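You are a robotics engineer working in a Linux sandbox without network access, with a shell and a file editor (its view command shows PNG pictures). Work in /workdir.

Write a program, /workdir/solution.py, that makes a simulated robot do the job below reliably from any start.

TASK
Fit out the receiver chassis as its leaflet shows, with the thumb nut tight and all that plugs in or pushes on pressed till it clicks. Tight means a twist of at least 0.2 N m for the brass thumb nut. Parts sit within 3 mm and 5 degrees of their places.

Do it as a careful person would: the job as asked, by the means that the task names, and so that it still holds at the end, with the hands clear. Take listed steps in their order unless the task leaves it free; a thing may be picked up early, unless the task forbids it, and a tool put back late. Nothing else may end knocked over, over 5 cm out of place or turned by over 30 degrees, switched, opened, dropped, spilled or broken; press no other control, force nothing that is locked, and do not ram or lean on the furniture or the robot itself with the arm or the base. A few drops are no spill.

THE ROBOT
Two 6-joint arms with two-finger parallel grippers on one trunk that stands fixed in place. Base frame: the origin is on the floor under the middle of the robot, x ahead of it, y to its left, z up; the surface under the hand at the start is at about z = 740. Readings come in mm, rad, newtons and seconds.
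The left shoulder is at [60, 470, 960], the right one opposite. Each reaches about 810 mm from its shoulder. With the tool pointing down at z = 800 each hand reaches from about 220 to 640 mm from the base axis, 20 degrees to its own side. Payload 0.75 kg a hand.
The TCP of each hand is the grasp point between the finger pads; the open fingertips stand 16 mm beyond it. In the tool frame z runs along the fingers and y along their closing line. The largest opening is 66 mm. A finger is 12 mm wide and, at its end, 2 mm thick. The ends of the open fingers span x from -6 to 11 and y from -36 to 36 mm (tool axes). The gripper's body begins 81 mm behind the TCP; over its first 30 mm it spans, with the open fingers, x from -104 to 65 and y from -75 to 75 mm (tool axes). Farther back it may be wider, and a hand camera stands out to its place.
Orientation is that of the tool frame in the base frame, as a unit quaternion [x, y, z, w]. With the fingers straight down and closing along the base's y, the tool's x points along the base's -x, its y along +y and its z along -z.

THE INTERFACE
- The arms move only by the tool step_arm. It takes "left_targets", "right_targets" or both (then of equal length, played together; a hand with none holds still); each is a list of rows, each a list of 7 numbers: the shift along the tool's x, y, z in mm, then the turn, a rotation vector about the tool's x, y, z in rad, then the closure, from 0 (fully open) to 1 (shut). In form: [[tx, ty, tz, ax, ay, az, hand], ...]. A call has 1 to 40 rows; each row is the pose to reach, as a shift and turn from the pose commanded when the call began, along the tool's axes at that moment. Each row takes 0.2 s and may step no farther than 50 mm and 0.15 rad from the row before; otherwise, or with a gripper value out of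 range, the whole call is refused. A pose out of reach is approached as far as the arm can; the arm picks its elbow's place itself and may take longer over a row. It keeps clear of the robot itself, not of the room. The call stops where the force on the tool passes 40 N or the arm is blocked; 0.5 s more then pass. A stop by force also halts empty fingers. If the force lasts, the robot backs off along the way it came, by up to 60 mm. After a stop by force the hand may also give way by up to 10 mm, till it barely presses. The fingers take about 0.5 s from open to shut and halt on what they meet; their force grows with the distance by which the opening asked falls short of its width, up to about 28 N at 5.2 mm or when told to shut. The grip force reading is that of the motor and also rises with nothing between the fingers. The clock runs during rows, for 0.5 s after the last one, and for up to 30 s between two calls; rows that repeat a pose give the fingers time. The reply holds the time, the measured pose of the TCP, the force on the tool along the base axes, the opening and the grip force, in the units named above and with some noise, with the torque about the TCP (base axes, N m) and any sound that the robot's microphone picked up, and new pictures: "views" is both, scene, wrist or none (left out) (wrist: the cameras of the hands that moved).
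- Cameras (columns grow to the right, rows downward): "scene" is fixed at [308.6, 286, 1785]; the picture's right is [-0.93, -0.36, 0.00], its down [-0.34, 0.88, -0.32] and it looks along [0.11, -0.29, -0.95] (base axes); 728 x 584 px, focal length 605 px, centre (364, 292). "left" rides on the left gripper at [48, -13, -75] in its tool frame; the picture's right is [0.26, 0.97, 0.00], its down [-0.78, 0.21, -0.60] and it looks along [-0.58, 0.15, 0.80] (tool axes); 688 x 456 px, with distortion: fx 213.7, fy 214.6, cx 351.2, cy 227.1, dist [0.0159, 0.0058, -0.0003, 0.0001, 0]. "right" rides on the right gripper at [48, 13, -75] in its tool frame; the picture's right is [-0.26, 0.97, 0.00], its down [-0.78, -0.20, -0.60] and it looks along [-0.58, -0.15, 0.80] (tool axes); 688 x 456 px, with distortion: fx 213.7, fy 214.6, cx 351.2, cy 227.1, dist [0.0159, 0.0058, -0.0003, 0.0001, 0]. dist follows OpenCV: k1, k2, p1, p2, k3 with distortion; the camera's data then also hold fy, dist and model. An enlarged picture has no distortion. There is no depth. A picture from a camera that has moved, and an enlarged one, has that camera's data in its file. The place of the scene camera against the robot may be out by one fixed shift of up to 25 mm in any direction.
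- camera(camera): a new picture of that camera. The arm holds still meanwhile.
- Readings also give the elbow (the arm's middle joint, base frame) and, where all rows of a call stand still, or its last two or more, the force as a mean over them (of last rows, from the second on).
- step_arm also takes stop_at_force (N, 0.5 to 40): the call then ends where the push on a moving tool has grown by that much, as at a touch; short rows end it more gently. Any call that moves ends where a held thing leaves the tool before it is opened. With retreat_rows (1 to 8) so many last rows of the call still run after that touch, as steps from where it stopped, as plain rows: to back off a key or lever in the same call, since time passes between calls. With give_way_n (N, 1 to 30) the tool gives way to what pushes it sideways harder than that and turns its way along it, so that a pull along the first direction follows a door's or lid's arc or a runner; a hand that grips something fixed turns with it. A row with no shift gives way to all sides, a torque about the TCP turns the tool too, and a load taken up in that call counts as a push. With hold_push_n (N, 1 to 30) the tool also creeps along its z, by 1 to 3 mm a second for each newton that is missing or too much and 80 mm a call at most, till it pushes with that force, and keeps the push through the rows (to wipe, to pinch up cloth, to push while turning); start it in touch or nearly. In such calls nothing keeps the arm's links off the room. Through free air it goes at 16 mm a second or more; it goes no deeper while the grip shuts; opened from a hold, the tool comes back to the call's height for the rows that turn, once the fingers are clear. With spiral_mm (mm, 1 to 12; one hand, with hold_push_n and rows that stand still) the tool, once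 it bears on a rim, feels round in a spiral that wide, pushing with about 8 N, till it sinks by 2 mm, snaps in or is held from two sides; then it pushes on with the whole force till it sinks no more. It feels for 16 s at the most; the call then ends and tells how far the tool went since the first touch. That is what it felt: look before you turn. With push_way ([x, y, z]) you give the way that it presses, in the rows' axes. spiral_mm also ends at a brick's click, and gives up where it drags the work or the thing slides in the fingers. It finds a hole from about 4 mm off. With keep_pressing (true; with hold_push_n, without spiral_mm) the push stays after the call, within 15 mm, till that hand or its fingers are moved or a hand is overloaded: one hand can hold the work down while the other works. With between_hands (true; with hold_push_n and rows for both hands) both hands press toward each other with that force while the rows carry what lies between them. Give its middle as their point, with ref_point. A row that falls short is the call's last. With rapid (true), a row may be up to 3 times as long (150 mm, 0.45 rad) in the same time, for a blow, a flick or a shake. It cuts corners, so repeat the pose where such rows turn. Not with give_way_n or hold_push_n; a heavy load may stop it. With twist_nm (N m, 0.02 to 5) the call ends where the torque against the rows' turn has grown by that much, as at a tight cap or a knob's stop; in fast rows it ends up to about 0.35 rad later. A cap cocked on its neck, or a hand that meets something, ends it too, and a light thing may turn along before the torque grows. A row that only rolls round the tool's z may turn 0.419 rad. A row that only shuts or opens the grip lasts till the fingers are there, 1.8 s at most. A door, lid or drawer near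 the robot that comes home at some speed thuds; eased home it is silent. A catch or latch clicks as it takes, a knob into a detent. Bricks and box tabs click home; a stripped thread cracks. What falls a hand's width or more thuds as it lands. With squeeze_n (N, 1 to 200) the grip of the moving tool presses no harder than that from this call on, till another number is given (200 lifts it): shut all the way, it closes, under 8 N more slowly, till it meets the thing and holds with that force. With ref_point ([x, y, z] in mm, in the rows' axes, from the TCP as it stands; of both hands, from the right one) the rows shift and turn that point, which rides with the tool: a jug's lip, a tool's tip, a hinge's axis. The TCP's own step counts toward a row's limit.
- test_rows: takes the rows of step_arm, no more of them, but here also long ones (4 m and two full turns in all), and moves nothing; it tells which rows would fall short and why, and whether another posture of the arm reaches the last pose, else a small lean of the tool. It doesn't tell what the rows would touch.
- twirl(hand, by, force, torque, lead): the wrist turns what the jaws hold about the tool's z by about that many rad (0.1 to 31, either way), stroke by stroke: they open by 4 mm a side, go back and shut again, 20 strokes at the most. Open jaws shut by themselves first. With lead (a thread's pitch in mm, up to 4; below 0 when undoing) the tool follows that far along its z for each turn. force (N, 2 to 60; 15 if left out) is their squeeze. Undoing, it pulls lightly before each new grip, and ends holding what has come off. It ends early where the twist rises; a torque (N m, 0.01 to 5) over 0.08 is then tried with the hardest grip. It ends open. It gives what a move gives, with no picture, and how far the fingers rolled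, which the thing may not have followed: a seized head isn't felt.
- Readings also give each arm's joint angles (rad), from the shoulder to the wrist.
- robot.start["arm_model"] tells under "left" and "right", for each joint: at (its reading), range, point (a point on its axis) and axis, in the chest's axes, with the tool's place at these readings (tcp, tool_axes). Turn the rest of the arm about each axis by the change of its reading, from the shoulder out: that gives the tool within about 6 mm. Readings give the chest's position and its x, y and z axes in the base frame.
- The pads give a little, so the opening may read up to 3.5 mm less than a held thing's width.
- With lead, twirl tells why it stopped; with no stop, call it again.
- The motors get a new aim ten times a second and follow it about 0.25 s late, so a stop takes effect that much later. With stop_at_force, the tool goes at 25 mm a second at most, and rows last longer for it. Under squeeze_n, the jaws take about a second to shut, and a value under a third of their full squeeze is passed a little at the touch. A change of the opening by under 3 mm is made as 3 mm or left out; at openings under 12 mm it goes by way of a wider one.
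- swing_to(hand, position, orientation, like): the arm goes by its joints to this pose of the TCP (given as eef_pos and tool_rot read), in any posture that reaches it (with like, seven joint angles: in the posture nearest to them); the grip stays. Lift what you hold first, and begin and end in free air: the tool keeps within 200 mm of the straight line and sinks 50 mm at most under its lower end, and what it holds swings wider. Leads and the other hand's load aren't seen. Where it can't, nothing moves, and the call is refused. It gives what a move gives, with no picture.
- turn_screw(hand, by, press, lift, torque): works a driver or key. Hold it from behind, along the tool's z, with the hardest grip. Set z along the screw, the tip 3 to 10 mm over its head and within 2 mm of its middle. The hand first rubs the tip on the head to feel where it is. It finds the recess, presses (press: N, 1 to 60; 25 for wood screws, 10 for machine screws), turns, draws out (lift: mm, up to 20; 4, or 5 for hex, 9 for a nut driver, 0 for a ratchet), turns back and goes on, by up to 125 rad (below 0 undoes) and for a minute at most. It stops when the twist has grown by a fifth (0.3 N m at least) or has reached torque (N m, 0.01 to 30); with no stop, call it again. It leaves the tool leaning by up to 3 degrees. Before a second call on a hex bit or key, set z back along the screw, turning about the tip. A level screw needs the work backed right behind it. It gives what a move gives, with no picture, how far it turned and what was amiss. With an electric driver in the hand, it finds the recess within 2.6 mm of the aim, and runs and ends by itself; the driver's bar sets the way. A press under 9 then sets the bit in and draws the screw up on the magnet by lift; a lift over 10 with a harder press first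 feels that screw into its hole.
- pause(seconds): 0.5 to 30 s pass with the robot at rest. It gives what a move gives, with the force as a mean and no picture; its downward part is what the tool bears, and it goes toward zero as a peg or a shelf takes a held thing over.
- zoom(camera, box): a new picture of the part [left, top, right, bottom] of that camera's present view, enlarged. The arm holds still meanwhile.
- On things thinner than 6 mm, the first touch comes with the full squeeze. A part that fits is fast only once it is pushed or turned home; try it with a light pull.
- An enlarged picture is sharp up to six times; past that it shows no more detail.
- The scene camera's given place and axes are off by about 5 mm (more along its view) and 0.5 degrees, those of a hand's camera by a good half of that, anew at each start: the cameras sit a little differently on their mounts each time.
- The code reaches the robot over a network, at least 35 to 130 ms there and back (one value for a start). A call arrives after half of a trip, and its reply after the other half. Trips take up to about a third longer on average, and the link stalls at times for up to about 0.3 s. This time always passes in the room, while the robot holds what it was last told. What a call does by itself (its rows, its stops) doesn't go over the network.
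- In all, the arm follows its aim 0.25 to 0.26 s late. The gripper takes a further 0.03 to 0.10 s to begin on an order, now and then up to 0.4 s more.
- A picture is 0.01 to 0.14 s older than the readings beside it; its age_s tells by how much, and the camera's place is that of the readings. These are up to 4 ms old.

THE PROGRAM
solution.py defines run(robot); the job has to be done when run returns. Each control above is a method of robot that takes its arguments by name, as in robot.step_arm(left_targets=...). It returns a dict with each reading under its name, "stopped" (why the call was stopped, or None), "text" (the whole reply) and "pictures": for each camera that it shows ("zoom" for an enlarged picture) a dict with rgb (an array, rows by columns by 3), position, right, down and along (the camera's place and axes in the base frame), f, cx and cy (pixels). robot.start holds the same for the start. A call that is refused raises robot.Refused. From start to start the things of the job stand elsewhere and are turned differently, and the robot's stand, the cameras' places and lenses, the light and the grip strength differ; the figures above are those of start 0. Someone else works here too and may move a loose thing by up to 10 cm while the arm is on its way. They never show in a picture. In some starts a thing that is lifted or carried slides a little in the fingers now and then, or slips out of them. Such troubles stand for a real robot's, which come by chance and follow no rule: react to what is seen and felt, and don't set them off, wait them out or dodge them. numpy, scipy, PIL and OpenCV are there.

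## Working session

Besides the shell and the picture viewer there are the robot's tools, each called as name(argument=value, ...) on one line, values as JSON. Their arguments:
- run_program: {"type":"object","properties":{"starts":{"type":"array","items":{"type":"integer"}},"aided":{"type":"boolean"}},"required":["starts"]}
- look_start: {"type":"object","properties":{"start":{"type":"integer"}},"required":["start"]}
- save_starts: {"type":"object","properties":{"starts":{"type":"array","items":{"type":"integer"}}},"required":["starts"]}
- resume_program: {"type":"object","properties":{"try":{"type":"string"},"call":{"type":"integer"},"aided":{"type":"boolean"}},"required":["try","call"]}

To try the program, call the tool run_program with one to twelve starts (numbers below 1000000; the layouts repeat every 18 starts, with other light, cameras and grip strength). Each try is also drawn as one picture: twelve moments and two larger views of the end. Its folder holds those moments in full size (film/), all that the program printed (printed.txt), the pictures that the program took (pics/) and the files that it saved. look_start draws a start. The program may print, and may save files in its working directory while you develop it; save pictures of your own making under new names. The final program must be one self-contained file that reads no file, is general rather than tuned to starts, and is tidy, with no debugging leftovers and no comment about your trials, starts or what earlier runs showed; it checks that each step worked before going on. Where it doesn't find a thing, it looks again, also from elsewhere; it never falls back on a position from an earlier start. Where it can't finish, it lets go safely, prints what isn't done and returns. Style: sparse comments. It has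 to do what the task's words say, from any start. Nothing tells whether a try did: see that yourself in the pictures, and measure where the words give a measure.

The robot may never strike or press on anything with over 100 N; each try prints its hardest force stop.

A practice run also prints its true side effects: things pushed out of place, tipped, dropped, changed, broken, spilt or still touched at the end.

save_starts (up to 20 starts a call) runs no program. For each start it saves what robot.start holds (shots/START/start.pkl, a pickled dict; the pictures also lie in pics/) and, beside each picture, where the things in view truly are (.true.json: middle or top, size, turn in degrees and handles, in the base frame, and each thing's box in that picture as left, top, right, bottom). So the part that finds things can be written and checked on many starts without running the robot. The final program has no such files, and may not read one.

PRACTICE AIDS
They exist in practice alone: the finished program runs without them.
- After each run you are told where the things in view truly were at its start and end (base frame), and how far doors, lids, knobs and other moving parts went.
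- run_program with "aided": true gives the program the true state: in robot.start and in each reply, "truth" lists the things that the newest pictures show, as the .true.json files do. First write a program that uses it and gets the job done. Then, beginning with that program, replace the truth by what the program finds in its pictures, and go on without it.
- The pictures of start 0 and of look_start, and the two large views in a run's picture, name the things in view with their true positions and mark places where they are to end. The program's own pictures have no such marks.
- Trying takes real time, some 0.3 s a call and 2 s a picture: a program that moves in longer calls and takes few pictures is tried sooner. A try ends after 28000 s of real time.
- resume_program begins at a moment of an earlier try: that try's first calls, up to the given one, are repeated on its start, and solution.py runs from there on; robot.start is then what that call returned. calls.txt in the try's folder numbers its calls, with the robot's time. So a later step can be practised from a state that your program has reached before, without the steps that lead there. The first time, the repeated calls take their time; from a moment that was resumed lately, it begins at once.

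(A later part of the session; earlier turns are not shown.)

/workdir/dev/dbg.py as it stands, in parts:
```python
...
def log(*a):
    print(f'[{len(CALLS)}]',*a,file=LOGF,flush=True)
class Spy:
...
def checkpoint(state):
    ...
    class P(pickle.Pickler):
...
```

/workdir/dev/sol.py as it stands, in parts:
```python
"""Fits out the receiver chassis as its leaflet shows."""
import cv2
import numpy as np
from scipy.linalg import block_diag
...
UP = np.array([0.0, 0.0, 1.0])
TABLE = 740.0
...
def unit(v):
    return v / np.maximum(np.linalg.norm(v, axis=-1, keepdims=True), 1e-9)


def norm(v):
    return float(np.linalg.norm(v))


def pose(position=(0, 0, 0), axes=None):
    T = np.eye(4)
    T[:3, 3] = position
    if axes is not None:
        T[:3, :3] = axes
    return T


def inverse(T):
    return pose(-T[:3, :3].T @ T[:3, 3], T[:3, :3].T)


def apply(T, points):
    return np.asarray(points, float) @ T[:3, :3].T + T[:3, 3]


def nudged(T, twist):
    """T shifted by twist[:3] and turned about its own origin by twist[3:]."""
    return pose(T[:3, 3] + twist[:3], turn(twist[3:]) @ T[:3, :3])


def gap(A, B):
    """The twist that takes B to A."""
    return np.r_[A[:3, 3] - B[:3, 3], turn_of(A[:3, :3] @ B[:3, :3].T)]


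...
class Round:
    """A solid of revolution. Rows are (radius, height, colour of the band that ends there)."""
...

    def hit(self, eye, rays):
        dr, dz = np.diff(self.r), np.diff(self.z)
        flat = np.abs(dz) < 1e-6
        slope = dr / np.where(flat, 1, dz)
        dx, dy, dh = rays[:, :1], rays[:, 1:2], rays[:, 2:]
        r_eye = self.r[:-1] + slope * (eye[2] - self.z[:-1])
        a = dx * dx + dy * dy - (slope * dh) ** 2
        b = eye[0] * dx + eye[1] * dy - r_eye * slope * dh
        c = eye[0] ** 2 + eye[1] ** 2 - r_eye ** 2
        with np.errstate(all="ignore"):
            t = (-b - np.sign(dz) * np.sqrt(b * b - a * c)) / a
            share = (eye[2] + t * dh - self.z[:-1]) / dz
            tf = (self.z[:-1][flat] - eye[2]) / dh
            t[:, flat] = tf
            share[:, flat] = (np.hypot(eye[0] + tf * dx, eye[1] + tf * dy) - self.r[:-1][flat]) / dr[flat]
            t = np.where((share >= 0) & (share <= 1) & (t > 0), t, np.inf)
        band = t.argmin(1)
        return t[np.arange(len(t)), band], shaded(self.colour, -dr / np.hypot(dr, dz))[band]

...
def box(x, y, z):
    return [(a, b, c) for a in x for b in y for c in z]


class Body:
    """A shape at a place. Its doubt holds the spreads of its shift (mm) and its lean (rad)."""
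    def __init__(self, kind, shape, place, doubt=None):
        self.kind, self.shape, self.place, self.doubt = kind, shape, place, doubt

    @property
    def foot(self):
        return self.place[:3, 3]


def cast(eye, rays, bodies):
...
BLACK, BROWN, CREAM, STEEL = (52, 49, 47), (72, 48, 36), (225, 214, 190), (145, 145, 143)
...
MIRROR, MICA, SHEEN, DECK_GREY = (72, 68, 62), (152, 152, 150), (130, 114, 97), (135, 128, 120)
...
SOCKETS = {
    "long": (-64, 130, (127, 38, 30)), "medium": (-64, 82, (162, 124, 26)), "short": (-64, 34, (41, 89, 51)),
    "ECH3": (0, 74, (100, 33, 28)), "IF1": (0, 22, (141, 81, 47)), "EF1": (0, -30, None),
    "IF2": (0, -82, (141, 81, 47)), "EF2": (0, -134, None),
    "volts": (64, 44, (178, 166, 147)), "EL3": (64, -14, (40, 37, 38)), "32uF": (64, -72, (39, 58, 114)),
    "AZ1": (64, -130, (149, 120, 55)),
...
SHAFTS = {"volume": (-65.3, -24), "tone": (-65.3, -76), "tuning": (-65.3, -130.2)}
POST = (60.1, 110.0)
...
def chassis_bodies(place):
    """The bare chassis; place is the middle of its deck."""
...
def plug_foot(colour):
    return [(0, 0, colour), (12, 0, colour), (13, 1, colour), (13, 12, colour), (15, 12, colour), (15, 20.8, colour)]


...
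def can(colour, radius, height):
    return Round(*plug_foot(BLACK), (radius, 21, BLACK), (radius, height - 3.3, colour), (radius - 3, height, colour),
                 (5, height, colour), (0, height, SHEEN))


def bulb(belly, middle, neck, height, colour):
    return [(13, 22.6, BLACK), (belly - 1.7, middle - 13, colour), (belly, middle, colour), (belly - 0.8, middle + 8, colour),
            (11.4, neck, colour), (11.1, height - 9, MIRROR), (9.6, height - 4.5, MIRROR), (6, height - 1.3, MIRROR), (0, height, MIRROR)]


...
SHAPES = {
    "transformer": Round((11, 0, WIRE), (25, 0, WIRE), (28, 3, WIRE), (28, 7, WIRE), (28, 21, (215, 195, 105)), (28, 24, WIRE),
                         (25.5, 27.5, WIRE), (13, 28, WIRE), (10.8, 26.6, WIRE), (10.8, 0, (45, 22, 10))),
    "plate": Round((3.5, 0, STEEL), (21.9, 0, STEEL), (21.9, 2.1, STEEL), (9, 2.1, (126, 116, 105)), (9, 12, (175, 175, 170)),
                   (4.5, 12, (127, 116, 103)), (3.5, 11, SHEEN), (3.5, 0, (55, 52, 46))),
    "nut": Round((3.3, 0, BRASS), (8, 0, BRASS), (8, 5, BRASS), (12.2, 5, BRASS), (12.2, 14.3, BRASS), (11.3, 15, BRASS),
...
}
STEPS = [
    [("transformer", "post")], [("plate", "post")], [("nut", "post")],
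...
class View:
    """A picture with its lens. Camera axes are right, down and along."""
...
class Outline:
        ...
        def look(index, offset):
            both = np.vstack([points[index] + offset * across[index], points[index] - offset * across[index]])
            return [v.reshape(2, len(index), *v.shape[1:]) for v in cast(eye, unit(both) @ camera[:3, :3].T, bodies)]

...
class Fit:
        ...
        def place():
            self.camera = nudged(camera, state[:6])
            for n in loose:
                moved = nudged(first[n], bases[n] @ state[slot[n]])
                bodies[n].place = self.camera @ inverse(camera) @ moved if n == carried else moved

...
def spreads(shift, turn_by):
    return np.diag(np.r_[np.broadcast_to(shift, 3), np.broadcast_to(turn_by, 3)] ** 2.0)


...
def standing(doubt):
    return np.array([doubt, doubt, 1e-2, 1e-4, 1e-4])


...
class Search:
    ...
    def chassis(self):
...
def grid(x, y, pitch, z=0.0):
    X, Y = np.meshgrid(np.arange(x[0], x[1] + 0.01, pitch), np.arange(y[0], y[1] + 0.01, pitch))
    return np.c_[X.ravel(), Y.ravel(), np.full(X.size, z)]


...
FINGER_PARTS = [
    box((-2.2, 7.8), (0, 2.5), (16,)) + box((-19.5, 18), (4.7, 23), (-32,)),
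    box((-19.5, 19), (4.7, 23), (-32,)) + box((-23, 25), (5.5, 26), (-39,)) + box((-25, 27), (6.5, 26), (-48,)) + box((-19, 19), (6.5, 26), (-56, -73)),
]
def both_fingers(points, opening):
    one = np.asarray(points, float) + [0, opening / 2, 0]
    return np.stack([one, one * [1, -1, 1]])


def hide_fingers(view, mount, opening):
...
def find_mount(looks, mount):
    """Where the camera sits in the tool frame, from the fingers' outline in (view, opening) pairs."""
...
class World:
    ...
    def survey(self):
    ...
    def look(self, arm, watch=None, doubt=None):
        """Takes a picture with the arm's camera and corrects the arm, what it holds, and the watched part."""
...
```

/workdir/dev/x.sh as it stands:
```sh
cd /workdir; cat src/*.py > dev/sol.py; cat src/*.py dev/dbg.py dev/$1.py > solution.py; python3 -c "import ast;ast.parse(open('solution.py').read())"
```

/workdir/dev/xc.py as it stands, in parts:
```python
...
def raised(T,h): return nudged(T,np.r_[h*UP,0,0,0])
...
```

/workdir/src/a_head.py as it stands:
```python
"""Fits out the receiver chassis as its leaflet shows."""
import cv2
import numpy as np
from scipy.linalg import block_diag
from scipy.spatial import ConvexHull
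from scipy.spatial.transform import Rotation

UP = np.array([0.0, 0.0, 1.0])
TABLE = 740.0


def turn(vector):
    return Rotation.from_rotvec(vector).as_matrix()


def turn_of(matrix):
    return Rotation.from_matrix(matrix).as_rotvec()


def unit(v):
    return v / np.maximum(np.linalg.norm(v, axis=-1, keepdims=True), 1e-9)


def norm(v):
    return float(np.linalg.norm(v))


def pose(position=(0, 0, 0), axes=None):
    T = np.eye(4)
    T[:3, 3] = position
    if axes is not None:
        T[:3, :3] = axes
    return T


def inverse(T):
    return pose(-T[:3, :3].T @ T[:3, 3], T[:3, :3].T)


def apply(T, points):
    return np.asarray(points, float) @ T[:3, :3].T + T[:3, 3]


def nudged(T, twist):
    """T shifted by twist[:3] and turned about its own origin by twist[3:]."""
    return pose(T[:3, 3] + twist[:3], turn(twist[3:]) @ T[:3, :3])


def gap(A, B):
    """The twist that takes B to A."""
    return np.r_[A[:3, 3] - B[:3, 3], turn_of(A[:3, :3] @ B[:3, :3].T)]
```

```bash
cd /workdir; cat > src/f_chain.py <<'E'
# ---------------------------------------------------------------- arm geometry

JOINTS = [0, 1, 3, 4, 5, 6]


def about_y(angle):
    c, s = np.cos(angle), np.sin(angle)
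    return np.array([[c, 0, s], [0, 1, 0], [-s, 0, c]])


def about_z(angle):
    c, s = np.cos(angle), np.sin(angle)
    return np.array([[c, -s, 0], [s, c, 0], [0, 0, 1]])


class Chain:
    """Waist, shoulder, elbow and a three-joint wrist, measured from the robot's own description."""

    def __init__(self, start, side):
        model = start["arm_model"][side]
        at, points = np.array(model["at"])[JOINTS], np.array(model["point"])[JOINTS]
        self.range, self.sense = np.array(model["range"])[JOINTS], np.sign(model["axis"][0][2])
        self.shoulder = points[1] + start["chest position"]
        upper = (points[2] - points[1]) @ about_z(self.sense * at[0]) @ about_y(at[1])
        self.upper, self.bend = norm(upper), np.arctan2(upper[0], upper[2])
        self.fore, self.hand = norm(points[4] - points[2]), norm(model["tcp"] - points[4])

    def links(self, q):
        """Tool pose, and the point and the axis of each joint."""
        waist = about_z(self.sense * q[0])
        forearm = waist @ about_y(q[1] + q[2])
        rolled = forearm @ about_z(self.sense * q[3])
        hand = rolled @ about_y(q[4]) @ about_z(self.sense * q[5])
        elbow = self.shoulder + self.upper * (waist @ about_y(q[1] + self.bend))[:, 2]
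        wrist = elbow + self.fore * forearm[:, 2]
        axes = [self.sense * UP, waist[:, 1], waist[:, 1], self.sense * forearm[:, 2], rolled[:, 1], self.sense * hand[:, 2]]
        return pose(wrist + self.hand * hand[:, 2], hand), np.array([self.shoulder] * 2 + [elbow] + [wrist] * 3), np.array(axes)

    def forward(self, q):
        return self.links(q)[0]

    def jacobian(self, q, point=(0, 0, 0)):
        T, points, axes = self.links(q)
        return np.vstack([np.cross(axes, apply(T, point) - points).T, axes.T])

    def weight(self, q):
        """The torque of the arm's own weight about each joint, N m."""
        T, points, axes = self.links(q)
        shoulder, elbow, wrist = points[1:4]
        centres = [0.4 * shoulder + 0.6 * elbow, 0.6 * elbow + 0.4 * wrist, 0.2 * elbow + 0.8 * wrist,
                   wrist + 52 * T[:3, 2], apply(T, (-12, 0, -100))]
        masses = np.array([0.8, 0.4, 0.4, 0.12, 0.75])
        levers = np.cross(np.array(centres)[None] - points[:, None], -9.81e-3 * UP)
        return (np.einsum("jc,jmc->jm", axes, levers) * np.triu(np.ones((6, 5)), -1)) @ masses

    def solve(self, target, near=None):
        """Joint angles for the target, or None. The wrist bends down, unless near has it the other way."""
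        way = target[:3, 3] - self.hand * target[:3, 2] - self.shoulder
        cosine = (way @ way - self.upper ** 2 - self.fore ** 2) / (2 * self.upper * self.fore)
        if abs(cosine) > 1:
            return None
        waist, fold = np.arctan2(way[1], way[0]), np.arccos(cosine)
        upper = np.arctan2(norm(way[:2]), way[2]) - np.arctan2(self.fore * np.sin(fold), self.upper + self.fore * cosine)
        W = (about_z(waist) @ about_y(upper + fold)).T @ target[:3, :3]
        ways = [np.array([self.sense * waist, upper - self.bend, fold + self.bend, self.sense * np.arctan2(s * W[1, 2], s * W[0, 2]),
                          s * np.arccos(min(W[2, 2], 1)), self.sense * np.arctan2(s * W[2, 1], -s * W[2, 0])]) for s in (1, -1)]
        return ways[0] if near is None else min(ways, key=lambda q: norm(q - near))


E
python3 - <<'E'
s=open('src/a_head.py').read()
s=s.replace("import cv2\n","from functools import cached_property\nfrom itertools import product\n\nimport cv2\n")
s=s.replace('''def gap(A, B):''','''def raised(T, height):
    return pose(T[:3, 3] + height * UP, T[:3, :3])


def gap(A, B):''')
open('src/a_head.py','w').write(s)
s=open('src/b_shapes.py').read()
s=s.replace('''    def hit(self, eye, rays):
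        dr, dz''','''    @cached_property
    def field(self):
        """Distance by radius and height, with the space under any overhang counted as solid."""
        along = np.arange(0, len(self.r) - 0.9, 0.2)
        r, z = (np.interp(along, np.arange(len(v)), v) for v in (self.r, self.z))
        return np.hypot(np.maximum(np.arange(90)[:, None, None] - r, 0), np.maximum(np.arange(170)[:, None] - z, 0)).min(-1)

    def distance(self, points):
        r, z = np.hypot(points[:, 0], points[:, 1]) + 0.5, points[:, 2] + 0.5
        return self.field[np.minimum(r, 89).astype(int), np.clip(z, 0, 169).astype(int)]

    def hit(self, eye, rays):
        dr, dz''')
s=s.replace('''    def hit(self, eye, rays):
        rate''','''    def distance(self, points):
        return np.maximum((points @ self.planes[:, :3].T + self.planes[:, 3]).max(1), 0)

    def hit(self, eye, rays):
        rate''')
s=s.replace('''        self.kind, self.shape, self.place, self.doubt = kind, shape, place, doubt
''','''        self.kind, self.shape, self.place, self.doubt = kind, shape, place, doubt
        self.seat = None

    @property
    def outside(self):
        return GLASS.get(self.kind, self.shape)
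''')
open('src/b_shapes.py','w').write(s)
s=open('src/c_models.py').read()
s=s.replace("STEPS = [",'''GLASS = {"short tube": Round(*plug_foot(BLACK), *bulb(15, 44, 62, 76, MICA)),
         "tall tube": Round(*plug_foot(BLACK), *bulb(19.5, 58, 88, 104, MICA))}

# Width where a part is gripped, and heights above its foot that suit the fingertips, the best first.
GRIPS = {
    "transformer": (56, (9, 13)), "plate": (18, (4.5,)), "nut": (24.4, (4.5,)), "black knob": (20, (5,)), "brown knob": (32, (5,)),
    "voltage plug": (25.4, (23.5,)), "red coil": (24.8, (34, 42)), "yellow coil": (24.8, (34, 42)), "green coil": (24.8, (34, 42)),
    "copper can": (34, (44, 52)), "capacitor": (32, (50, 58)), "screen": (37, (60, 67)),
    "short tube": (23, (60,)), "tall tube": (23, (86,)), "red tube": (23, (67,)), "yellow tube": (23, (76,)),
}
# Height of a part's foot above the deck where it first meets its seat, where it rests, and where it is home.
PLUG_LEVELS = (13, 6, 4)
LEVELS = {"transformer": (53, 0.7, 0.7), "plate": (53, 28.7, 28.7), "nut": (53, 52, 40.7),
          "black knob": (14, 6, 4), "brown knob": (14, 6, 4), "screen": (80, 3, 1)}
SEATS = {"post": POST, **SHAFTS, **{name: socket[:2] for name, socket in SOCKETS.items()}}
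STEPS = [''')
open('src/c_models.py','w').write(s)
E
cat > src/h_arm.py <<'E'
# ---------------------------------------------------------------- moving an arm

SAG = np.array([0, -2.5, -2.8, -8, -6, 0]) * 1e-3       # rad of extra aim per N m of the arm's weight
GIVE = np.array([13.3, 4, 4, 19, 11, 40]) * 1e-3        # rad by which a joint yields per N m of load
STICTION = np.array([5.5, 13, 7, 2, 2, 3]) * 1e-3       # rad by which a moving joint trails its aim
WIDEST = 66.0
PIVOT = pose((550, 0, 780))
WANDER = spreads(0.8, 0.004)


class Trouble(Exception):
    pass


def lever(arm):
    """Carries a twist over to a point that lies by arm beyond its own."""
    A = np.eye(6)
    A[:3, 3:] = np.cross(arm, np.eye(3))
    return A


def tool_axes(azimuth, tilt):
    """Fingers leaning outward along the azimuth, with a level closing line."""
    return about_z(azimuth) @ about_y(np.pi - tilt)


def between(A, B, pitch, angle=0.1):
    twist = gap(B, A)
    n = int(max(1, np.ceil(norm(twist[:3]) / pitch), np.ceil(norm(twist[3:]) / angle)))
    return [nudged(A, twist * k / n) for k in range(1, n + 1)]


class Arm:
    """One arm. Poses are true ones; a Kalman filter tracks how the readings differ from them.

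    The errors are six joint offsets and three twists: of the base, of the tool, and a local one that fades with travel.
    """

    def __init__(self, robot, side):
        self.robot, self.side, self.sign = robot, side, 1 if side == "left" else -1
        self.chain = Chain(robot.start, side)
        self.errors = np.zeros(24)
        self.doubt = block_diag(np.diag(np.array([15, 10, 15, 50, 25, 50]) ** 2 * 1e-6),
                                spreads((15, 15, 8), 0.007), spreads(1.5, 0.004), WANDER)
        self.take(robot.start)
        self.seen_from = self.read
        self.mount = inverse(self.read) @ View(robot.start["pictures"][side]).given
        self.reckon(False)
        self.closure, self.held, self.hold = 0.0, None, None

    def take(self, reply):
        self.reply = reply
        self.read = pose(reply[self.side + "_eef_pos"], Rotation.from_quat(reply[self.side + "_tool_rot"]).as_matrix())
        self.q = np.array(reply[self.side + "_joint angles"])[JOINTS]
        self.opening = reply[self.side + "_opening"]
        self.force = np.array(reply[self.side + "_ft_force"], float)
        self.moment = np.array(reply[self.side + "_moment"], float)

    def frames(self):
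        return nudged(PIVOT, self.errors[6:12]) @ inverse(PIVOT), nudged(np.eye(4), self.errors[12:18])

    def tool_at(self, q):
        base, tool = self.frames()
        return nudged(base @ self.chain.forward(q + self.errors[:6]) @ tool, self.errors[18:])

    @property
    def tool(self):
        return self.tool_at(self.q)

    def joints_for(self, target, near=None):
        base, tool = self.frames()
        q = self.chain.solve(inverse(base) @ nudged(target, -self.errors[18:]) @ inverse(tool), near)
        return None if q is None else q - self.errors[:6]

    def bearing(self, point):
        way = point - self.chain.shoulder
        return np.arctan2(way[1], way[0])

    def expect_camera(self):
        """The camera's pose, its spread, and how it depends on the errors."""
        moved = gap(self.read, self.seen_from)
        self.seen_from = self.read
        keep = np.r_[np.ones(18), np.full(6, np.exp(-(norm(moved[:3]) + 150 * norm(moved[3:]) + 4) / 80))]
        self.errors *= keep
        self.doubt *= np.outer(keep, keep)
        self.doubt[18:, 18:] += (1 - keep[-1] ** 2) * WANDER
        T = self.tool
        camera, axes = T @ self.mount, T[:3, :3]
        H = np.hstack([self.chain.jacobian(self.q + self.errors[:6]), lever(T[:3, 3] - PIVOT[:3, 3]), block_diag(axes, axes), np.eye(6)])
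        H = lever(camera[:3, 3] - T[:3, 3]) @ H
        return camera, H @ self.doubt @ H.T, H

    def learn(self, expected, fit):
        camera, spread, H = expected
        gain = self.doubt @ H.T @ np.linalg.inv(spread)
        self.errors += gain @ gap(fit.camera, camera)
        self.doubt -= gain @ (spread - fit.spread) @ gain.T

    def resting(self, q, lead):
        """The command that leaves the joints at q, with their aims ahead of them by lead."""
        return self.chain.forward(q + SAG * self.chain.weight(q) + lead)

    def reckon(self, known=True):
        """Rows count from the command, which can't be read: it is taken to lie within the joints' stiction."""
        aims = self.chain.solve(self.command, self.q) if known else None
        self.lead = np.zeros(6) if aims is None else np.clip(aims - self.q - SAG * self.chain.weight(self.q), -STICTION, STICTION)
        self.command = self.resting(self.q, self.lead)

    def send(self, commands, loaded=False, **options):
        rows = [row for a, b in zip([self.command] + commands, commands) for row in between(a, b, 48, 0.145)]
        for first in range(0, len(rows), 40):
            part = rows[first:first + 40]
            steps = [[*map(float, gap(inverse(self.command) @ row, np.eye(4))), float(self.closure)] for row in part]
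            extra = {k: v for k, v in options.items() if k != "views" or first + 40 >= len(rows)}
            self.take(self.robot.step_arm(**{self.side + "_targets": steps}, **extra))
            self.command = part[-1]
            if self.reply["stopped"]:
                self.reckon(False)
                self.command = self.read
                return False
        if not loaded:
            self.reckon()
        return True

    def drive(self, path, wait=1, **options):
        """Follows a path of joint angles, allowing for sag and stiction."""
        anchor, lead, commands = self.q, self.lead, []
        for q in path:
            share = np.clip(np.abs(q - anchor) / 0.002 - 0.25, 0, 1)
            lead = lead + share * (np.sign(q - anchor) * STICTION - lead)
            anchor = np.where(share > 0.99, q, anchor)
            commands.append(self.resting(q, lead))
        return self.send(commands + commands[-1:] * wait, **options)

    def go(self, target, pitch=12.0, **options):
        path = [self.q]
        for T in between(self.tool, target, pitch):
            path.append(self.joints_for(T, path[-1]))
            if path[-1] is None:
                raise Trouble("a pose is out of reach")
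        return self.drive(path[1:], **options)

    def nudge(self, target, point, upright=2.0, **options):
        """A small move of a point of the tool. The big joints stick and jump, so it spares them where it can."""
        scale = 1 / np.array([0.4, 0.4, upright, 0.014, 0.014, 0.1])
        miss = scale * gap(target @ pose(point), self.tool @ pose(point))
        J = scale[:, None] * self.chain.jacobian(self.q + self.errors[:6], point)
        choices = []
        for used in product((0, 1), repeat=3):
            free = J * [*used, 1, 1, 1]
            step = np.linalg.solve(free.T @ free + np.eye(6) / 0.1 ** 2, free.T @ miss)
            scatter = np.where(step * self.lead > 0.7 * np.abs(step) * STICTION, 0.001, 0.0025)[:3] * used
            choices.append((norm(miss - J @ step) ** 2 + norm(J[:, :3] * scatter) ** 2, step))
        step = min(choices, key=lambda choice: choice[0])[1]
        rows = 1 + int(norm((miss / scale)[:3]) / 3)
        return self.drive([self.q + step * (k + 1) / rows for k in range(rows)], **options)

    def settle(self, target, point, level, upright, tries=7):
        """Nudges till the point lies within so many mm, level and upright, of where it should."""
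        for left in range(tries, -1, -1):
            miss = gap(target @ pose(point), self.tool @ pose(point))
            if norm(miss[:2]) < level and abs(miss[2]) < upright and norm(miss[3:5]) < 0.03:
                return True
            if not left or not self.nudge(target, point, 0.6 * upright):
                return False

    def bear(self, q, point, force, rows=3, **options):
        """Aims the joints so that the point, if something holds it at q, bears straight down with that force."""
        torque = self.chain.jacobian(q + self.errors[:6], point)[2] * -force / 1000
        lead = GIVE * torque + STICTION * np.tanh(3 * GIVE * torque / STICTION)
        end = self.resting(q, lead)
        ramp = [nudged(self.command, gap(end, self.command) * (k + 1) / rows) for k in range(rows)]
        return self.send(ramp + [end] * 2, loaded=force > 0, **options)

    def swing(self, q):
        """Goes by the joints; this also makes the command known again."""
        command = self.resting(q, 0)
        self.take(self.robot.swing_to(hand=self.side, position=command[:3, 3].tolist(), like=np.insert(q, 2, 0).tolist(),
                                      orientation=Rotation.from_matrix(command[:3, :3]).as_quat().tolist()))
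        self.command = command
        self.reckon()

    def aim_jaws(self, opening):
        self.closure = float(np.clip(1 - opening / WIDEST, 0, 1))

    def jaws(self, opening, **options):
        self.aim_jaws(opening)
        return self.send([self.command] * 2, **options)

    def view(self):
        picture = self.reply["pictures"].pop(self.side, None) or self.robot.camera(camera=self.side)["pictures"][self.side]
        view = View(picture)
        hide_fingers(view, self.mount, self.opening)
        return view


E
cat > src/j_plan.py <<'E'
# ---------------------------------------------------------------- planning

PAD = np.array([2.0, 0, 6])      # the point between the pads that a part's axis goes through
SPARE = 13.0                     # how much wider than a part the fingers open


def skin(corners, pitch):
    """Points all over the surface of a convex solid."""
    corners, points = np.array(corners, float), []
    for a, b, c in corners[ConvexHull(corners).simplices]:
        n = int(np.ceil(2 * max(norm(b - a), norm(c - a), norm(c - b)) / pitch))
        i, j = np.triu_indices(n + 1)
        points.append(a + np.outer(i / n, b - a) + np.outer(1 - j / n, c - a))
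    points = np.vstack(points)
    return np.vstack([corners, points[np.unique(np.round(points / pitch), axis=0, return_index=True)[1]]])


FINGER_SKIN = np.vstack([skin(part, pitch) for part, pitch in zip(FINGER_PARTS, (5, 9))])
PALM_SKIN = np.vstack([skin(box(*sides), 12) for sides in (
    ((-19, 19), (-75, 75), (-97, -71)), ((-37, 27), (-27, 27), (-200, -97)), ((-110, -57), (-25, 25), (-136, -95)))])


def hand_points(arm, opening):
    camera = skin(arm.mount[:3, 3] + [4, 0, -4] + box((-10, 10), (-11, 11), (-10, 10)), 7)
    return np.vstack([PALM_SKIN, camera, *both_fingers(FINGER_SKIN, opening)])


def part_points(part, hold):
    shape, angles = part.outside, np.arange(0, 6.28, 0.35)
    rings = [np.c_[r * np.cos(angles), r * np.sin(angles), np.full(len(angles), z)] for r, z in zip(shape.r, shape.z) if r > 8]
    return apply(hold, np.vstack(rings))


def gaps(points, bodies, most=25.0):
    """How near the points come to the table and to each body."""
    found = np.full(len(bodies) + 1, most)
    found[-1] = min(most, points[:, 2].min() - TABLE)
    middles = np.array([apply(body.place, body.outside.middle) for body in bodies])
    away = np.linalg.norm(np.clip(middles, points.min(0), points.max(0)) - middles, axis=1)
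    for n, body in enumerate(bodies):
        if away[n] < body.outside.reach + most:
            found[n] = min(most, body.outside.distance((points - body.foot) @ body.place[:3, :3]).min())
    return found


def hold_for(tilt, tip):
    """A part's pose in the tool frame, gripped at that tilt with the fingertips so high above its foot."""
    axes = tool_axes(0, tilt)
    below = -(axes @ (np.array([7.8, 0, 16]) - PAD))[2]
    return inverse(pose((tip + below) * UP - axes @ PAD, axes))


def tool_for(hold, foot, azimuth):
    """The tool pose that stands a held part upright at foot, with the fingers pointing along the azimuth."""
    axis = hold[:3, 2]
    side = unit(np.cross(axis, UP)) if abs(axis[2]) < 0.995 else unit(np.cross(axis, np.cross([0, 1, 0], axis)))
    axes = about_z(azimuth) @ np.array([np.cross(side, axis), side, axis])
    return pose(foot - axes @ hold[:3, 3], axes)


def strain(q):
    """What speaks against a posture: a straight elbow or wrist, or a joint near its end."""
    if q is None or q[2] < 0.5 or not 0.24 < q[4] < 2.0 or max(abs(q[3]), abs(q[5])) > 2.7:
        return np.inf
    return 12 * max(0, 0.8 - q[2]) + 14 * max(0, 0.45 - q[4])


def stances(arm, hold, foot, rise, points, bodies):
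    """The azimuths from which the arm can come straight down on foot from rise above it, each with its cost, the best first."""
    found = []
    for swerve in np.radians(np.arange(-70, 71, 10)):
        azimuth = arm.bearing(foot) + swerve
        T = tool_for(hold, foot, azimuth)
        cost = strain(arm.joints_for(T)) + 0.3 * strain(arm.joints_for(raised(T, rise))) + 1.5 * abs(swerve)
        if cost < np.inf:
            room = gaps(apply(T, points), bodies)
            if room.min() >= 3:
                found.append((cost + 0.15 * (np.maximum(13 - room, 0) ** 2).sum(), azimuth))
    return sorted(found)


def climb(arm, q, height):
    """Joint angles from q up to the height: straight up as far as the arm reaches, then by the shoulder."""
    path, T = [q], arm.tool_at(q)
    rise = max(height - T[2, 3], 0)
    steps, straight = int(np.ceil(rise / 20)), True
    for k in range(1, steps + 1):
        q = arm.joints_for(raised(T, rise * k / steps), path[-1])
        straight = straight and q is not None and q[2] > 0.4 and abs(q[4]) > 0.15
        path.append(q if straight else path[-1] - np.eye(6)[1] * rise / steps / norm((T[:3, 3] - arm.chain.shoulder)[:2]))
    return path


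def route(arm, start, end, points, bodies, margin=14.0):
    """The lowest way up, over and down between two postures that keeps the points clear, or None."""
    def room(q):
        return gaps(apply(arm.tool_at(q), points), bodies).min()

    A, B = arm.tool_at(start), arm.tool_at(end)
    lowest, at_ends = max(A[2, 3], B[2, 3]), [min(room(q), 8) - 2 for q in (start, end)]
    steps = int(np.ceil(max(norm(gap(A, B)[:3]) / 24, np.abs(end - start).max() / 0.09))) + 1
    for height in np.arange(lowest, max(lowest + 1, 1120), 20):
        up, down = climb(arm, start, height), climb(arm, end, height)
        over = [up[-1] + (down[-1] - up[-1]) * (1 - np.cos(a)) / 2 for a in np.linspace(0, np.pi, steps + 1)]
        if all(room(q) >= margin for q in over):
            return up + over[1:] + down[::-1] if all(room(q) >= least for leg, least in zip((up, down), at_ends) for q in leg) else None
    return None


class Move:
    """How one arm takes a part and where it sets it down."""

    def __init__(self, cost, arm, hold, taking, setting, foot):
        self.cost, self.arm, self.hold, self.taking, self.setting, self.foot = cost, arm, hold, taking, setting, foot


def hover_rise(part, hold):
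    """How far above the grip the fingertips are clear of the part's top."""
    return part.outside.height - apply(inverse(hold), (7.8, 0, 16))[2] + 16


def moves(arms, part, source, target, rise, bodies):
    """All the ways to take the part from source to target in one grip, the best first."""
    width, tips = GRIPS[part.kind]
    found = []
    for arm in arms:
        points = hand_points(arm, min(width + SPARE, WIDEST))
        for tilt, tip in product(np.radians(np.arange(10, 61, 5)), tips):
            hold = hold_for(tilt, tip)
            setting = stances(arm, hold, target, rise, points, bodies)
            taking = setting and stances(arm, hold, source, hover_rise(part, hold), points, bodies)
            if taking:
                cost = taking[0][0] + setting[0][0] + 4 * abs(tilt - 0.55) + tips.index(tip)
                found.append(Move(cost, arm, hold, taking[0][1], setting[0][1], target))
    return sorted(found, key=lambda move: move.cost)


E
cat src/*.py > dev/sol.py
cat > dev/t_plan.py <<'E'
import sys; sys.path.insert(0,'/workdir/dev')
from sol import *
import pickle,time
class R: pass
def world(n):
    r=R(); r.start=pickle.load(open(f'/workdir/shots/{n}/start.pkl','rb'))
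    arms=[Arm(r,s) for s in('left','right')]
    cam,ch,F=pickle.load(open(f'/workdir/dev/scene{n}.pkl','rb'))
    return arms,ch,chassis_bodies(ch),[Body(k,SHAPES[k],pose(f)) for k,f in F]
if __name__=='__main__':
  for n in map(int,sys.argv[1:]):
    arms,ch,fixed,parts=world(n); out=[]; t=time.time()
    for step in STEPS:
        for kind,seat in step:
            lv=LEVELS.get(kind,PLUG_LEVELS); tgt=apply(ch,[*SEATS[seat],lv[2]]); best=None
            cands=[p for p in parts if p.kind==kind and not p.seat]
            for p in cands:
                m=moves(arms,p,p.foot,tgt,lv[0]-lv[2]+18,fixed+[b for b in parts if b is not p])
                if m and (best is None or m[0].cost<best[0].cost): best=(m[0],p)
            if best:
                m,p=best; a=m.arm; o=fixed+[b for b in parts if b is not p]; pts=hand_points(a,min(66,GRIPS[kind][0]+SPARE))
                A=tool_for(m.hold,p.foot,m.taking);B=tool_for(m.hold,tgt,m.setting)
                rt=route(a,a.joints_for(raised(A,25)),a.joints_for(raised(B,lv[0]-lv[2]+18)),np.vstack([hand_points(a,GRIPS[kind][0]),part_points(p,m.hold)]),o)
                out.append('%s:%s t%.0f %+.0f %+.0f c%.0f g%.0f/%.0f h%s'%(seat if seat!='post' else kind[:5],a.side[0],np.degrees(np.arccos(-m.hold[2,2])),np.degrees(m.taking-a.bearing(p.foot)),np.degrees(m.setting-a.bearing(tgt)),m.cost,gaps(apply(A,pts),o).min(),gaps(apply(B,pts),o).min(),rt and int(max(a.tool_at(q)[2,3] for q in rt))))
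            elif cands: p=cands[0]; out.append(seat+':NONE')
            else: continue
            p.place=pose(tgt); p.seat=seat
    print(n,'%.0fs'%(time.time()-t),' | '.join(out))
E
python3 - <<'E'
import sys; sys.path.insert(0,'dev')
from t_plan import *
arms,*_=world(0)
for a in arms:
    print(gap(a.chain.forward(a.q),a.read).round(4), (a.chain.solve(a.read)-a.q).round(4),len(hand_points(a,30)))
h=hold_for(.6,5); T=tool_for(h,np.array([1,2,3.]),.3); print((T@h).round(3), (T[:3,:3]-tool_axes(.3,.6)).round(3).max(), apply(T,[7.8,0,16]))
E
OMP_NUM_THREADS=1 python3 dev/t_plan.py 0 8
```

```text
[-1.32e-01  2.07e-01  8.73e-02 -1.60e-03  2.00e-04  0.00e+00] [ 0.0005  0.0019 -0.0028 -0.0011  0.002   0.0005] 1112
[-1.294e-01 -2.037e-01  2.335e-01 -1.000e-04  8.000e-04  1.000e-03] [ 0.0003  0.0005  0.0001 -0.0005 -0.0012  0.0014] 1112
[[ 0.955 -0.296 -0.     1.   ]
 [ 0.296  0.955  0.     2.   ]
 [ 0.     0.     1.     3.   ]
 [ 0.     0.     0.     1.   ]] 0.0 [1.82109085 2.25399317 8.        ]
0 7s trans:l t35 -40 +10 c3 g13/14 h905 | plate:l t35 -30 +0 c21 g4/5 h886 | nut:l t30 +40 +0 c12 g4/11 h877 | volume:l t30 +0 +0 c12 g5/9 h838 | tone:r t30 -50 +0 c13 g5/9 h838 | tuning:r t10 +0 +0 c14 g5/9 h841 | volts:l t40 -30 +20 c2 g24/12 h916 | short:r t30 -40 +0 c1 g25/25 h887 | medium:r t45 -30 +20 c5 g20/10 h933 | long:NONE | 32uF:l t60 -20 -10 c7 g14/25 h922 | IF2:r t30 +0 +0 c0 g25/25 h877 | IF1:l t25 +0 +0 c0 g25/25 h920 | EF1:r t30 +0 +10 c1 g25/14 h973 | EF2:NONE | EF1:r t40 +0 +20 c2 g25/12 h959 | EF2:r t40 +0 +20 c1 g25/12 h959 | EL3:l t50 -20 +0 c2 g25/23 h957 | AZ1:r t50 +0 -20 c3 g25/18 h907 | ECH3:l t30 +0 +0 c0 g25/15 h939
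8 7s trans:l t35 -40 +10 c3 g13/13 h885 | plate:l t35 -40 +0 c21 g5/5 h879 | nut:l t35 -20 +0 c12 g5/11 h877 | volume:l t40 +0 +0 c13 g5/9 h838 | tone:r t10 +0 +0 c14 g5/9 h841 | tuning:r t30 -50 -30 c14 g5/9 h840 | volts:l t55 -30 +30 c5 g24/13 h954 | short:r t15 +0 +0 c1 g25/25 h873 | medium:r t30 -30 +30 c2 g22/16 h926 | long:r t40 -30 +20 c3 g21/13 h934 | 32uF:NONE | IF2:r t25 +0 +0 c0 g25/25 h877 | IF1:l t35 -30 +0 c1 g25/20 h916 | EF1:r t30 +0 +10 c0 g25/13 h952 | EF2:NONE | EF1:r t30 +0 +20 c1 g20/12 h959 | EF2:r t45 +0 +30 c2 g25/12 h958 | EL3:l t60 -30 -10 c6 g20/19 h955 | AZ1:r t30 +0 +0 c0 g25/22 h908 | ECH3:l t30 +0 +0 c0 g25/16 h939
```

```bash
cd /workdir; python3 - <<'E'
s=open('src/h_arm.py').read()
s=s.replace('''        self.q = np.array(reply[self.side + "_joint angles"])[JOINTS]
''','''        q = np.array(reply[self.side + "_joint angles"])[JOINTS]
        self.q = q + np.linalg.pinv(self.chain.jacobian(q)[:3]) @ gap(self.read, self.chain.forward(q))[:3]
''')
s=s.replace('''    def drive(self, path, wait=1, **options):
        """Follows a path of joint angles, allowing for sag and stiction."""''','''    def drive(self, path, wait=1, push=0.0, **options):
        """Follows a path of joint angles, allowing for sag and stiction, and for a downward push."""''')
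s=s.replace('''            commands.append(self.resting(q, lead))
        return self.send(commands + commands[-1:] * wait, **options)''','''            commands.append(self.resting(q, lead - push / 1000 * GIVE * self.chain.jacobian(q)[2]))
        return self.send(commands + commands[-1:] * wait, loaded=push > 0, **options)''')
open('src/h_arm.py','w').write(s)
E
cat > src/k_job.py <<'E'
# ---------------------------------------------------------------- the job

PARKED = np.array([-1.3, -0.33, 1.9, 0, 1.56, 0])
FRESH_HOLD = np.array([2, 2, 2, 0.06, 0.06])
KNOWN_HOLD = np.array([1, 1, 1, 0.03, 0.03])
FOOT = np.zeros(3)


class Fitter:
    def __init__(self, robot):
        self.robot, self.world = robot, World(robot)
        self.arms = [Arm(robot, side) for side in ("left", "right")]
        self.busy = None

    def begin(self):
        for arm in self.arms:
            arm.mount, _ = find_mount([(View(self.robot.start["pictures"][arm.side]), arm.opening)], arm.mount)
            arm.drive(list(np.linspace(arm.q, PARKED, 24)[1:]))
        self.world.survey()
        for arm in self.arms:
            self.calibrate(arm)

    def calibrate(self, arm):
        """Looks at the chassis in a few postures, which shows how the arm's readings err."""
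        self.use(arm)
        for x, y, z, swerve, tilt in ((-100, 90, 180, 0, 0.2), (-50, 30, 160, 0.45, 0.6), (-80, 150, 150, -0.45, 0.35), (-10, 80, 150, 0, 0.75)):
            point = self.world.chassis[:3, 3] * [1, 0, 1] + [x, y * arm.sign, z]
            self.travel(arm, pose(point, tool_axes(arm.bearing(point) + swerve * arm.sign, tilt)), views="wrist")
            self.world.look(arm)

    def use(self, arm):
        if self.busy not in (None, arm):
            self.travel(self.busy, self.busy.tool_at(PARKED))
        self.busy = arm

    def others(self, part):
        return self.world.fixed + [body for body in self.world.parts if body is not part]

    def travel(self, arm, target, **options):
        points = hand_points(arm, max(arm.opening, WIDEST * (1 - arm.closure)))
        if arm.held:
            points = np.vstack([points, part_points(arm.held, arm.hold)])
        end = arm.joints_for(target)
        path = None if end is None else route(arm, arm.q, end, points, self.others(arm.held))
        if path is None:
            raise Trouble("there is no clear way")
        if not arm.drive(path[1:], **options):
            raise Trouble("the arm was stopped on its way")

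    def take(self, part, move):
        arm, width = move.arm, GRIPS[part.kind][0]

        def grip(rise):
            return raised(tool_for(move.hold, part.foot, move.taking), rise)

        self.use(arm)
        arm.aim_jaws(width + SPARE)
        rise = hover_rise(part, move.hold)
        self.travel(arm, grip(rise), views="wrist")
        self.world.look(arm, part, standing(3))
        arm.settle(grip(rise), PAD, 2, 5)
        arm.go(grip(4), pitch=6, views="wrist")
        self.world.look(arm, part, standing(3))
        arm.settle(grip(0), PAD, 1.0, 1.5)
        arm.jaws(0)
        if abs(arm.opening - width + 2) > 5:
            raise Trouble(f"the {part.kind} isn't in the fingers")
        arm.held, arm.hold = part, inverse(arm.tool) @ part.place
        arm.go(raised(arm.tool, 25), pitch=8, views="wrist")
        self.world.look(arm, part, FRESH_HOLD)

    def bring(self, part, move, clear):
        """Carries the part over its place and lines it up with its foot so far above it."""
        arm = move.arm

        def above(height):
            return tool_for(arm.hold, move.foot + height * UP, move.setting)

        self.travel(arm, above(clear + 15), views="wrist")
        self.world.look(arm, part, KNOWN_HOLD)
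        arm.go(above(clear), pitch=5, views="wrist")
        self.world.look(arm, part, KNOWN_HOLD)
        arm.settle(above(clear), arm.hold[:3, 3], 0.8, 2.5)

    def lower(self, part, move, end):
        """Lowers the part till its foot is at end above its place or it is held up; tells how high it stands then."""
        arm = move.arm
        while True:
            height = (arm.tool @ arm.hold)[2, 3] - move.foot[2]
            if height < end + 1:
                return height
            goal = max(end, height - 12)
            arm.nudge(tool_for(arm.hold, move.foot + goal * UP, move.setting), arm.hold[:3, 3], 1.0)
            if height - ((arm.tool @ arm.hold)[2, 3] - move.foot[2]) < 0.3 * (height - goal) and arm.force[2] > 3:
                return (arm.tool @ arm.hold)[2, 3] - move.foot[2]

    def press(self, arm, point, forces):
        """Bears down harder and harder till it clicks."""
        q, clicked = arm.q, False
        for force in forces:
            arm.bear(q, point, force)
            clicked = "heard" in arm.reply["text"]
            if clicked or arm.reply["stopped"]:
                break
        arm.bear(arm.q, point, 0)
        return clicked

    def let_go(self, arm):
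        part = arm.held
        part.place = arm.tool @ arm.hold
        arm.held = None
        arm.jaws(GRIPS[part.kind][0] + SPARE - 2)
        arm.drive(climb(arm, arm.q, arm.tool[2, 3] + hover_rise(part, arm.hold))[1:], views="wrist")
        self.world.look(arm, part, FRESH_HOLD)

    def place_of(self, kind, seat):
        return apply(self.world.chassis, (*SEATS[seat], LEVELS.get(kind, PLUG_LEVELS)[2]))

    def plan(self, part, seat):
        entry, _, home = LEVELS.get(part.kind, PLUG_LEVELS)
        target, bodies = self.place_of(part.kind, seat), self.others(part)
        direct = moves(self.arms, part, part.foot, target, entry - home + 18, bodies)
        if direct:
            return direct[0]
        spots = grid((320, 440), (-240, 240), 20, TABLE)
        for spot in sorted(spots, key=lambda spot: norm(spot[:2] - (370, 0.3 * target[1]))):
            if gaps(spot[None] + 5 * UP, bodies, 60)[:-1].min() >= 50 and moves(self.arms, part, spot, target, entry - home + 18, bodies):
                relay = moves(self.arms, part, part.foot, spot, 25, bodies)
                if relay:
                    return relay[0]
        raise Trouble(f"no arm can bring the {part.kind} to its place")


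E
cat > dev/xc.py <<'E'
def st(A,tag=''):
    T=A.tool
    s=f'{tag} tcp {T[:3,3].round(1)} F {A.force} M {A.moment} op {A.opening:.1f}'
    if A.held: P=T@A.hold; s+=f' foot {P[:3,3].round(1)} lean {(P[:2,2]*1e3).round()}'
    log(s)
def spy(cls,name,f):
    old=getattr(cls,name)
    def new(self,*a,**k):
        n=len(CALLS); r=old(self,*a,**k); f(self,r,len(CALLS)-n,*a,**k); return r
    setattr(cls,name,new)
spy(Arm,'settle',lambda A,r,n,T,p,*a,**k: log('  settle',r,n,gap(T@pose(p),A.tool@pose(p))*[1,1,1,1e3,1e3,1e3]))
spy(Arm,'bear',lambda A,r,n,q,p,f,*a,**k: st(A,f'  bear {f}'))
spy(Arm,'jaws',lambda A,r,n,*a,**k: st(A,'  jaws'))
spy(Fitter,'lower',lambda J,r,n,p,m,e: st(m.arm,f'  lower {r:.1f} n {n} to {m.foot.round(1)}'))
spy(Fitter,'let_go',lambda J,r,n,A: None)
def choose(J,kind,seat):
    c=sorted([p for p in J.world.parts if p.kind==kind and not p.seat],key=lambda p:p.foot[1])
    mates=sorted([s for st_ in STEPS for k,s in st_ if k==kind and not any(p.kind==kind and p.seat==s for p in J.world.parts)],key=lambda s:SEATS[s][1])
    return c[mates.index(seat)]
def show(m,p):
    a=m.arm; log('=====',p.kind,a.side,'t%.0f %+.0f %+.0f c%.0f'%(np.degrees(np.arccos(-m.hold[2,2])),np.degrees(m.taking-a.bearing(p.foot)),np.degrees(m.setting-a.bearing(m.foot)),m.cost),m.foot.round(1))
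def fit_one(J,kind,seat,forces=(6,10,14,18,22,26,30)):
    p=choose(J,kind,seat); entry,rest,home=LEVELS.get(kind,PLUG_LEVELS)
    while True:
        m=J.plan(p,seat); show(m,p); J.take(p,m); A=m.arm
        if m.foot[2]>TABLE+1: break
        J.bring(p,m,8); J.lower(p,m,0); J.press(A,A.hold[:3,3],(3,)); J.let_go(A); log('relay',p.foot-m.foot,p.place[:2,2]); p.place=pose([*p.foot[:2],TABLE])
    J.bring(p,m,entry-home+4); J.lower(p,m,rest-home)
    if kind=='nut': return p,m
    J.press(A,A.hold[:3,3],(4,) if seat=='post' else forces)
    J.world.look(A,p,FRESH_HOLD); st(A,'after')
    J.let_go(A); log('SEATED',kind,(p.foot-m.foot).round(1),(p.place[:2,2]*1e3).round()); p.seat=seat; p.place=pose([*m.foot[:2],p.foot[2]]); p.doubt=np.array([.3,.3,1,.005,.005])
    checkpoint(J)
E
cat > dev/e9.py <<'E'
exec(open('/workdir/dev/xc.py').read())
def main(robot):
    J=Fitter(robot); J.begin(); checkpoint(J)
    fit_one(J,'transformer','post'); fit_one(J,'plate','post')
    p,m=fit_one(J,'nut','post'); checkpoint((J,p,m))
    J.press(m.arm,m.arm.hold[:3,3],(3,6)); J.world.look(m.arm,p,FRESH_HOLD); st(m.arm,'after')
E
sh dev/x.sh e9
```

```text
(no output)
```

run_program(starts=[0])

```text
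start 0: the program crashed; ended at 164 s after 64 calls; force stops 0; side effects: none; picture: runs/018_start0/film.png
truly, at the start (base frame, mm): ring transformer middle [380.0, 247.0, 754.0], turned -77.0 degrees; clamping plate middle [361.0, 328.0, 746.0], turned -119.0 degrees; brass thumb nut middle [405.0, 131.0, 747.0], turned -73.0 degrees; small black knob middle [395.0, -87.0, 749.0], turned -129.0 degrees; small black knob middle [368.0, -219.0, 749.0], turned -116.0 degrees; brown tuning knob middle [398.0, -280.0, 749.0], turned -107.0 degrees; cream voltage plug middle [450.0, 277.0, 758.0], turned -56.0 degrees; red coil middle [518.0, -191.0, 769.0], turned -52.0 degrees; yellow coil middle [577.0, -276.0, 769.0], turned -33.0 degrees; green coil middle [496.0, -270.0, 769.0], turned 38.0 degrees; copper coil can middle [577.0, -201.0, 775.0], turned 66.0 degrees; copper coil can middle [587.0, 350.0, 775.0], turned 85.0 degrees; big blue capacitor middle [577.0, 241.0, 778.0], turned 127.0 degrees; short clear tube middle [642.0, 248.0, 778.0], turned 168.0 degrees; short clear tube middle [644.0, -218.0, 778.0], turned -155.0 degrees; silver screening can middle [704.0, -206.0, 781.0], turned -94.0 degrees
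truly, at the end (base frame, mm): ring transformer middle [604.0, 135.0, 801.0], turned -23.0 degrees; clamping plate middle [693.0, 130.0, 749.0], turned -30.0 degrees; brass thumb nut middle [405.0, 131.0, 747.0], turned -73.0 degrees; small black knob middle [395.0, -87.0, 749.0], turned -129.0 degrees; small black knob middle [368.0, -219.0, 749.0], turned -116.0 degrees; brown tuning knob middle [398.0, -280.0, 749.0], turned -107.0 degrees; cream voltage plug middle [450.0, 277.0, 758.0], turned -56.0 degrees; red coil middle [518.0, -191.0, 769.0], turned -52.0 degrees; yellow coil middle [577.0, -276.0, 769.0], turned -33.0 degrees; green coil middle [496.0, -270.0, 769.0], turned 38.0 degrees; copper coil can middle [577.0, -201.0, 775.0], turned 66.0 degrees; copper coil can middle [587.0, 350.0, 775.0], turned 85.0 degrees; big blue capacitor middle [577.0, 241.0, 778.0], turned 127.0 degrees; short clear tube middle [642.0, 248.0, 778.0], turned 168.0 degrees; short clear tube middle [644.0, -218.0, 778.0], turned -155.0 degrees; silver screening can middle [704.0, -206.0, 781.0], turned -94.0 degrees
Traceback (most recent call last):
  File "solution.py", line 1371, in run
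    try: main(Spy(robot))
         ~~~~^^^^^^^^^^^^
  File "solution.py", line 1396, in main
    p,m=fit_one(J,'nut','post'); checkpoint((J,p,m))
        ~~~~~~~^^^^^^^^^^^^^^^^
  File "<string>", line 25, in fit_one
  File "solution.py", line 1331, in plan
    raise Trouble(f"no arm can bring the {part.kind} to its place")
<run_path>.Trouble: no arm can bring the nut to its place
```

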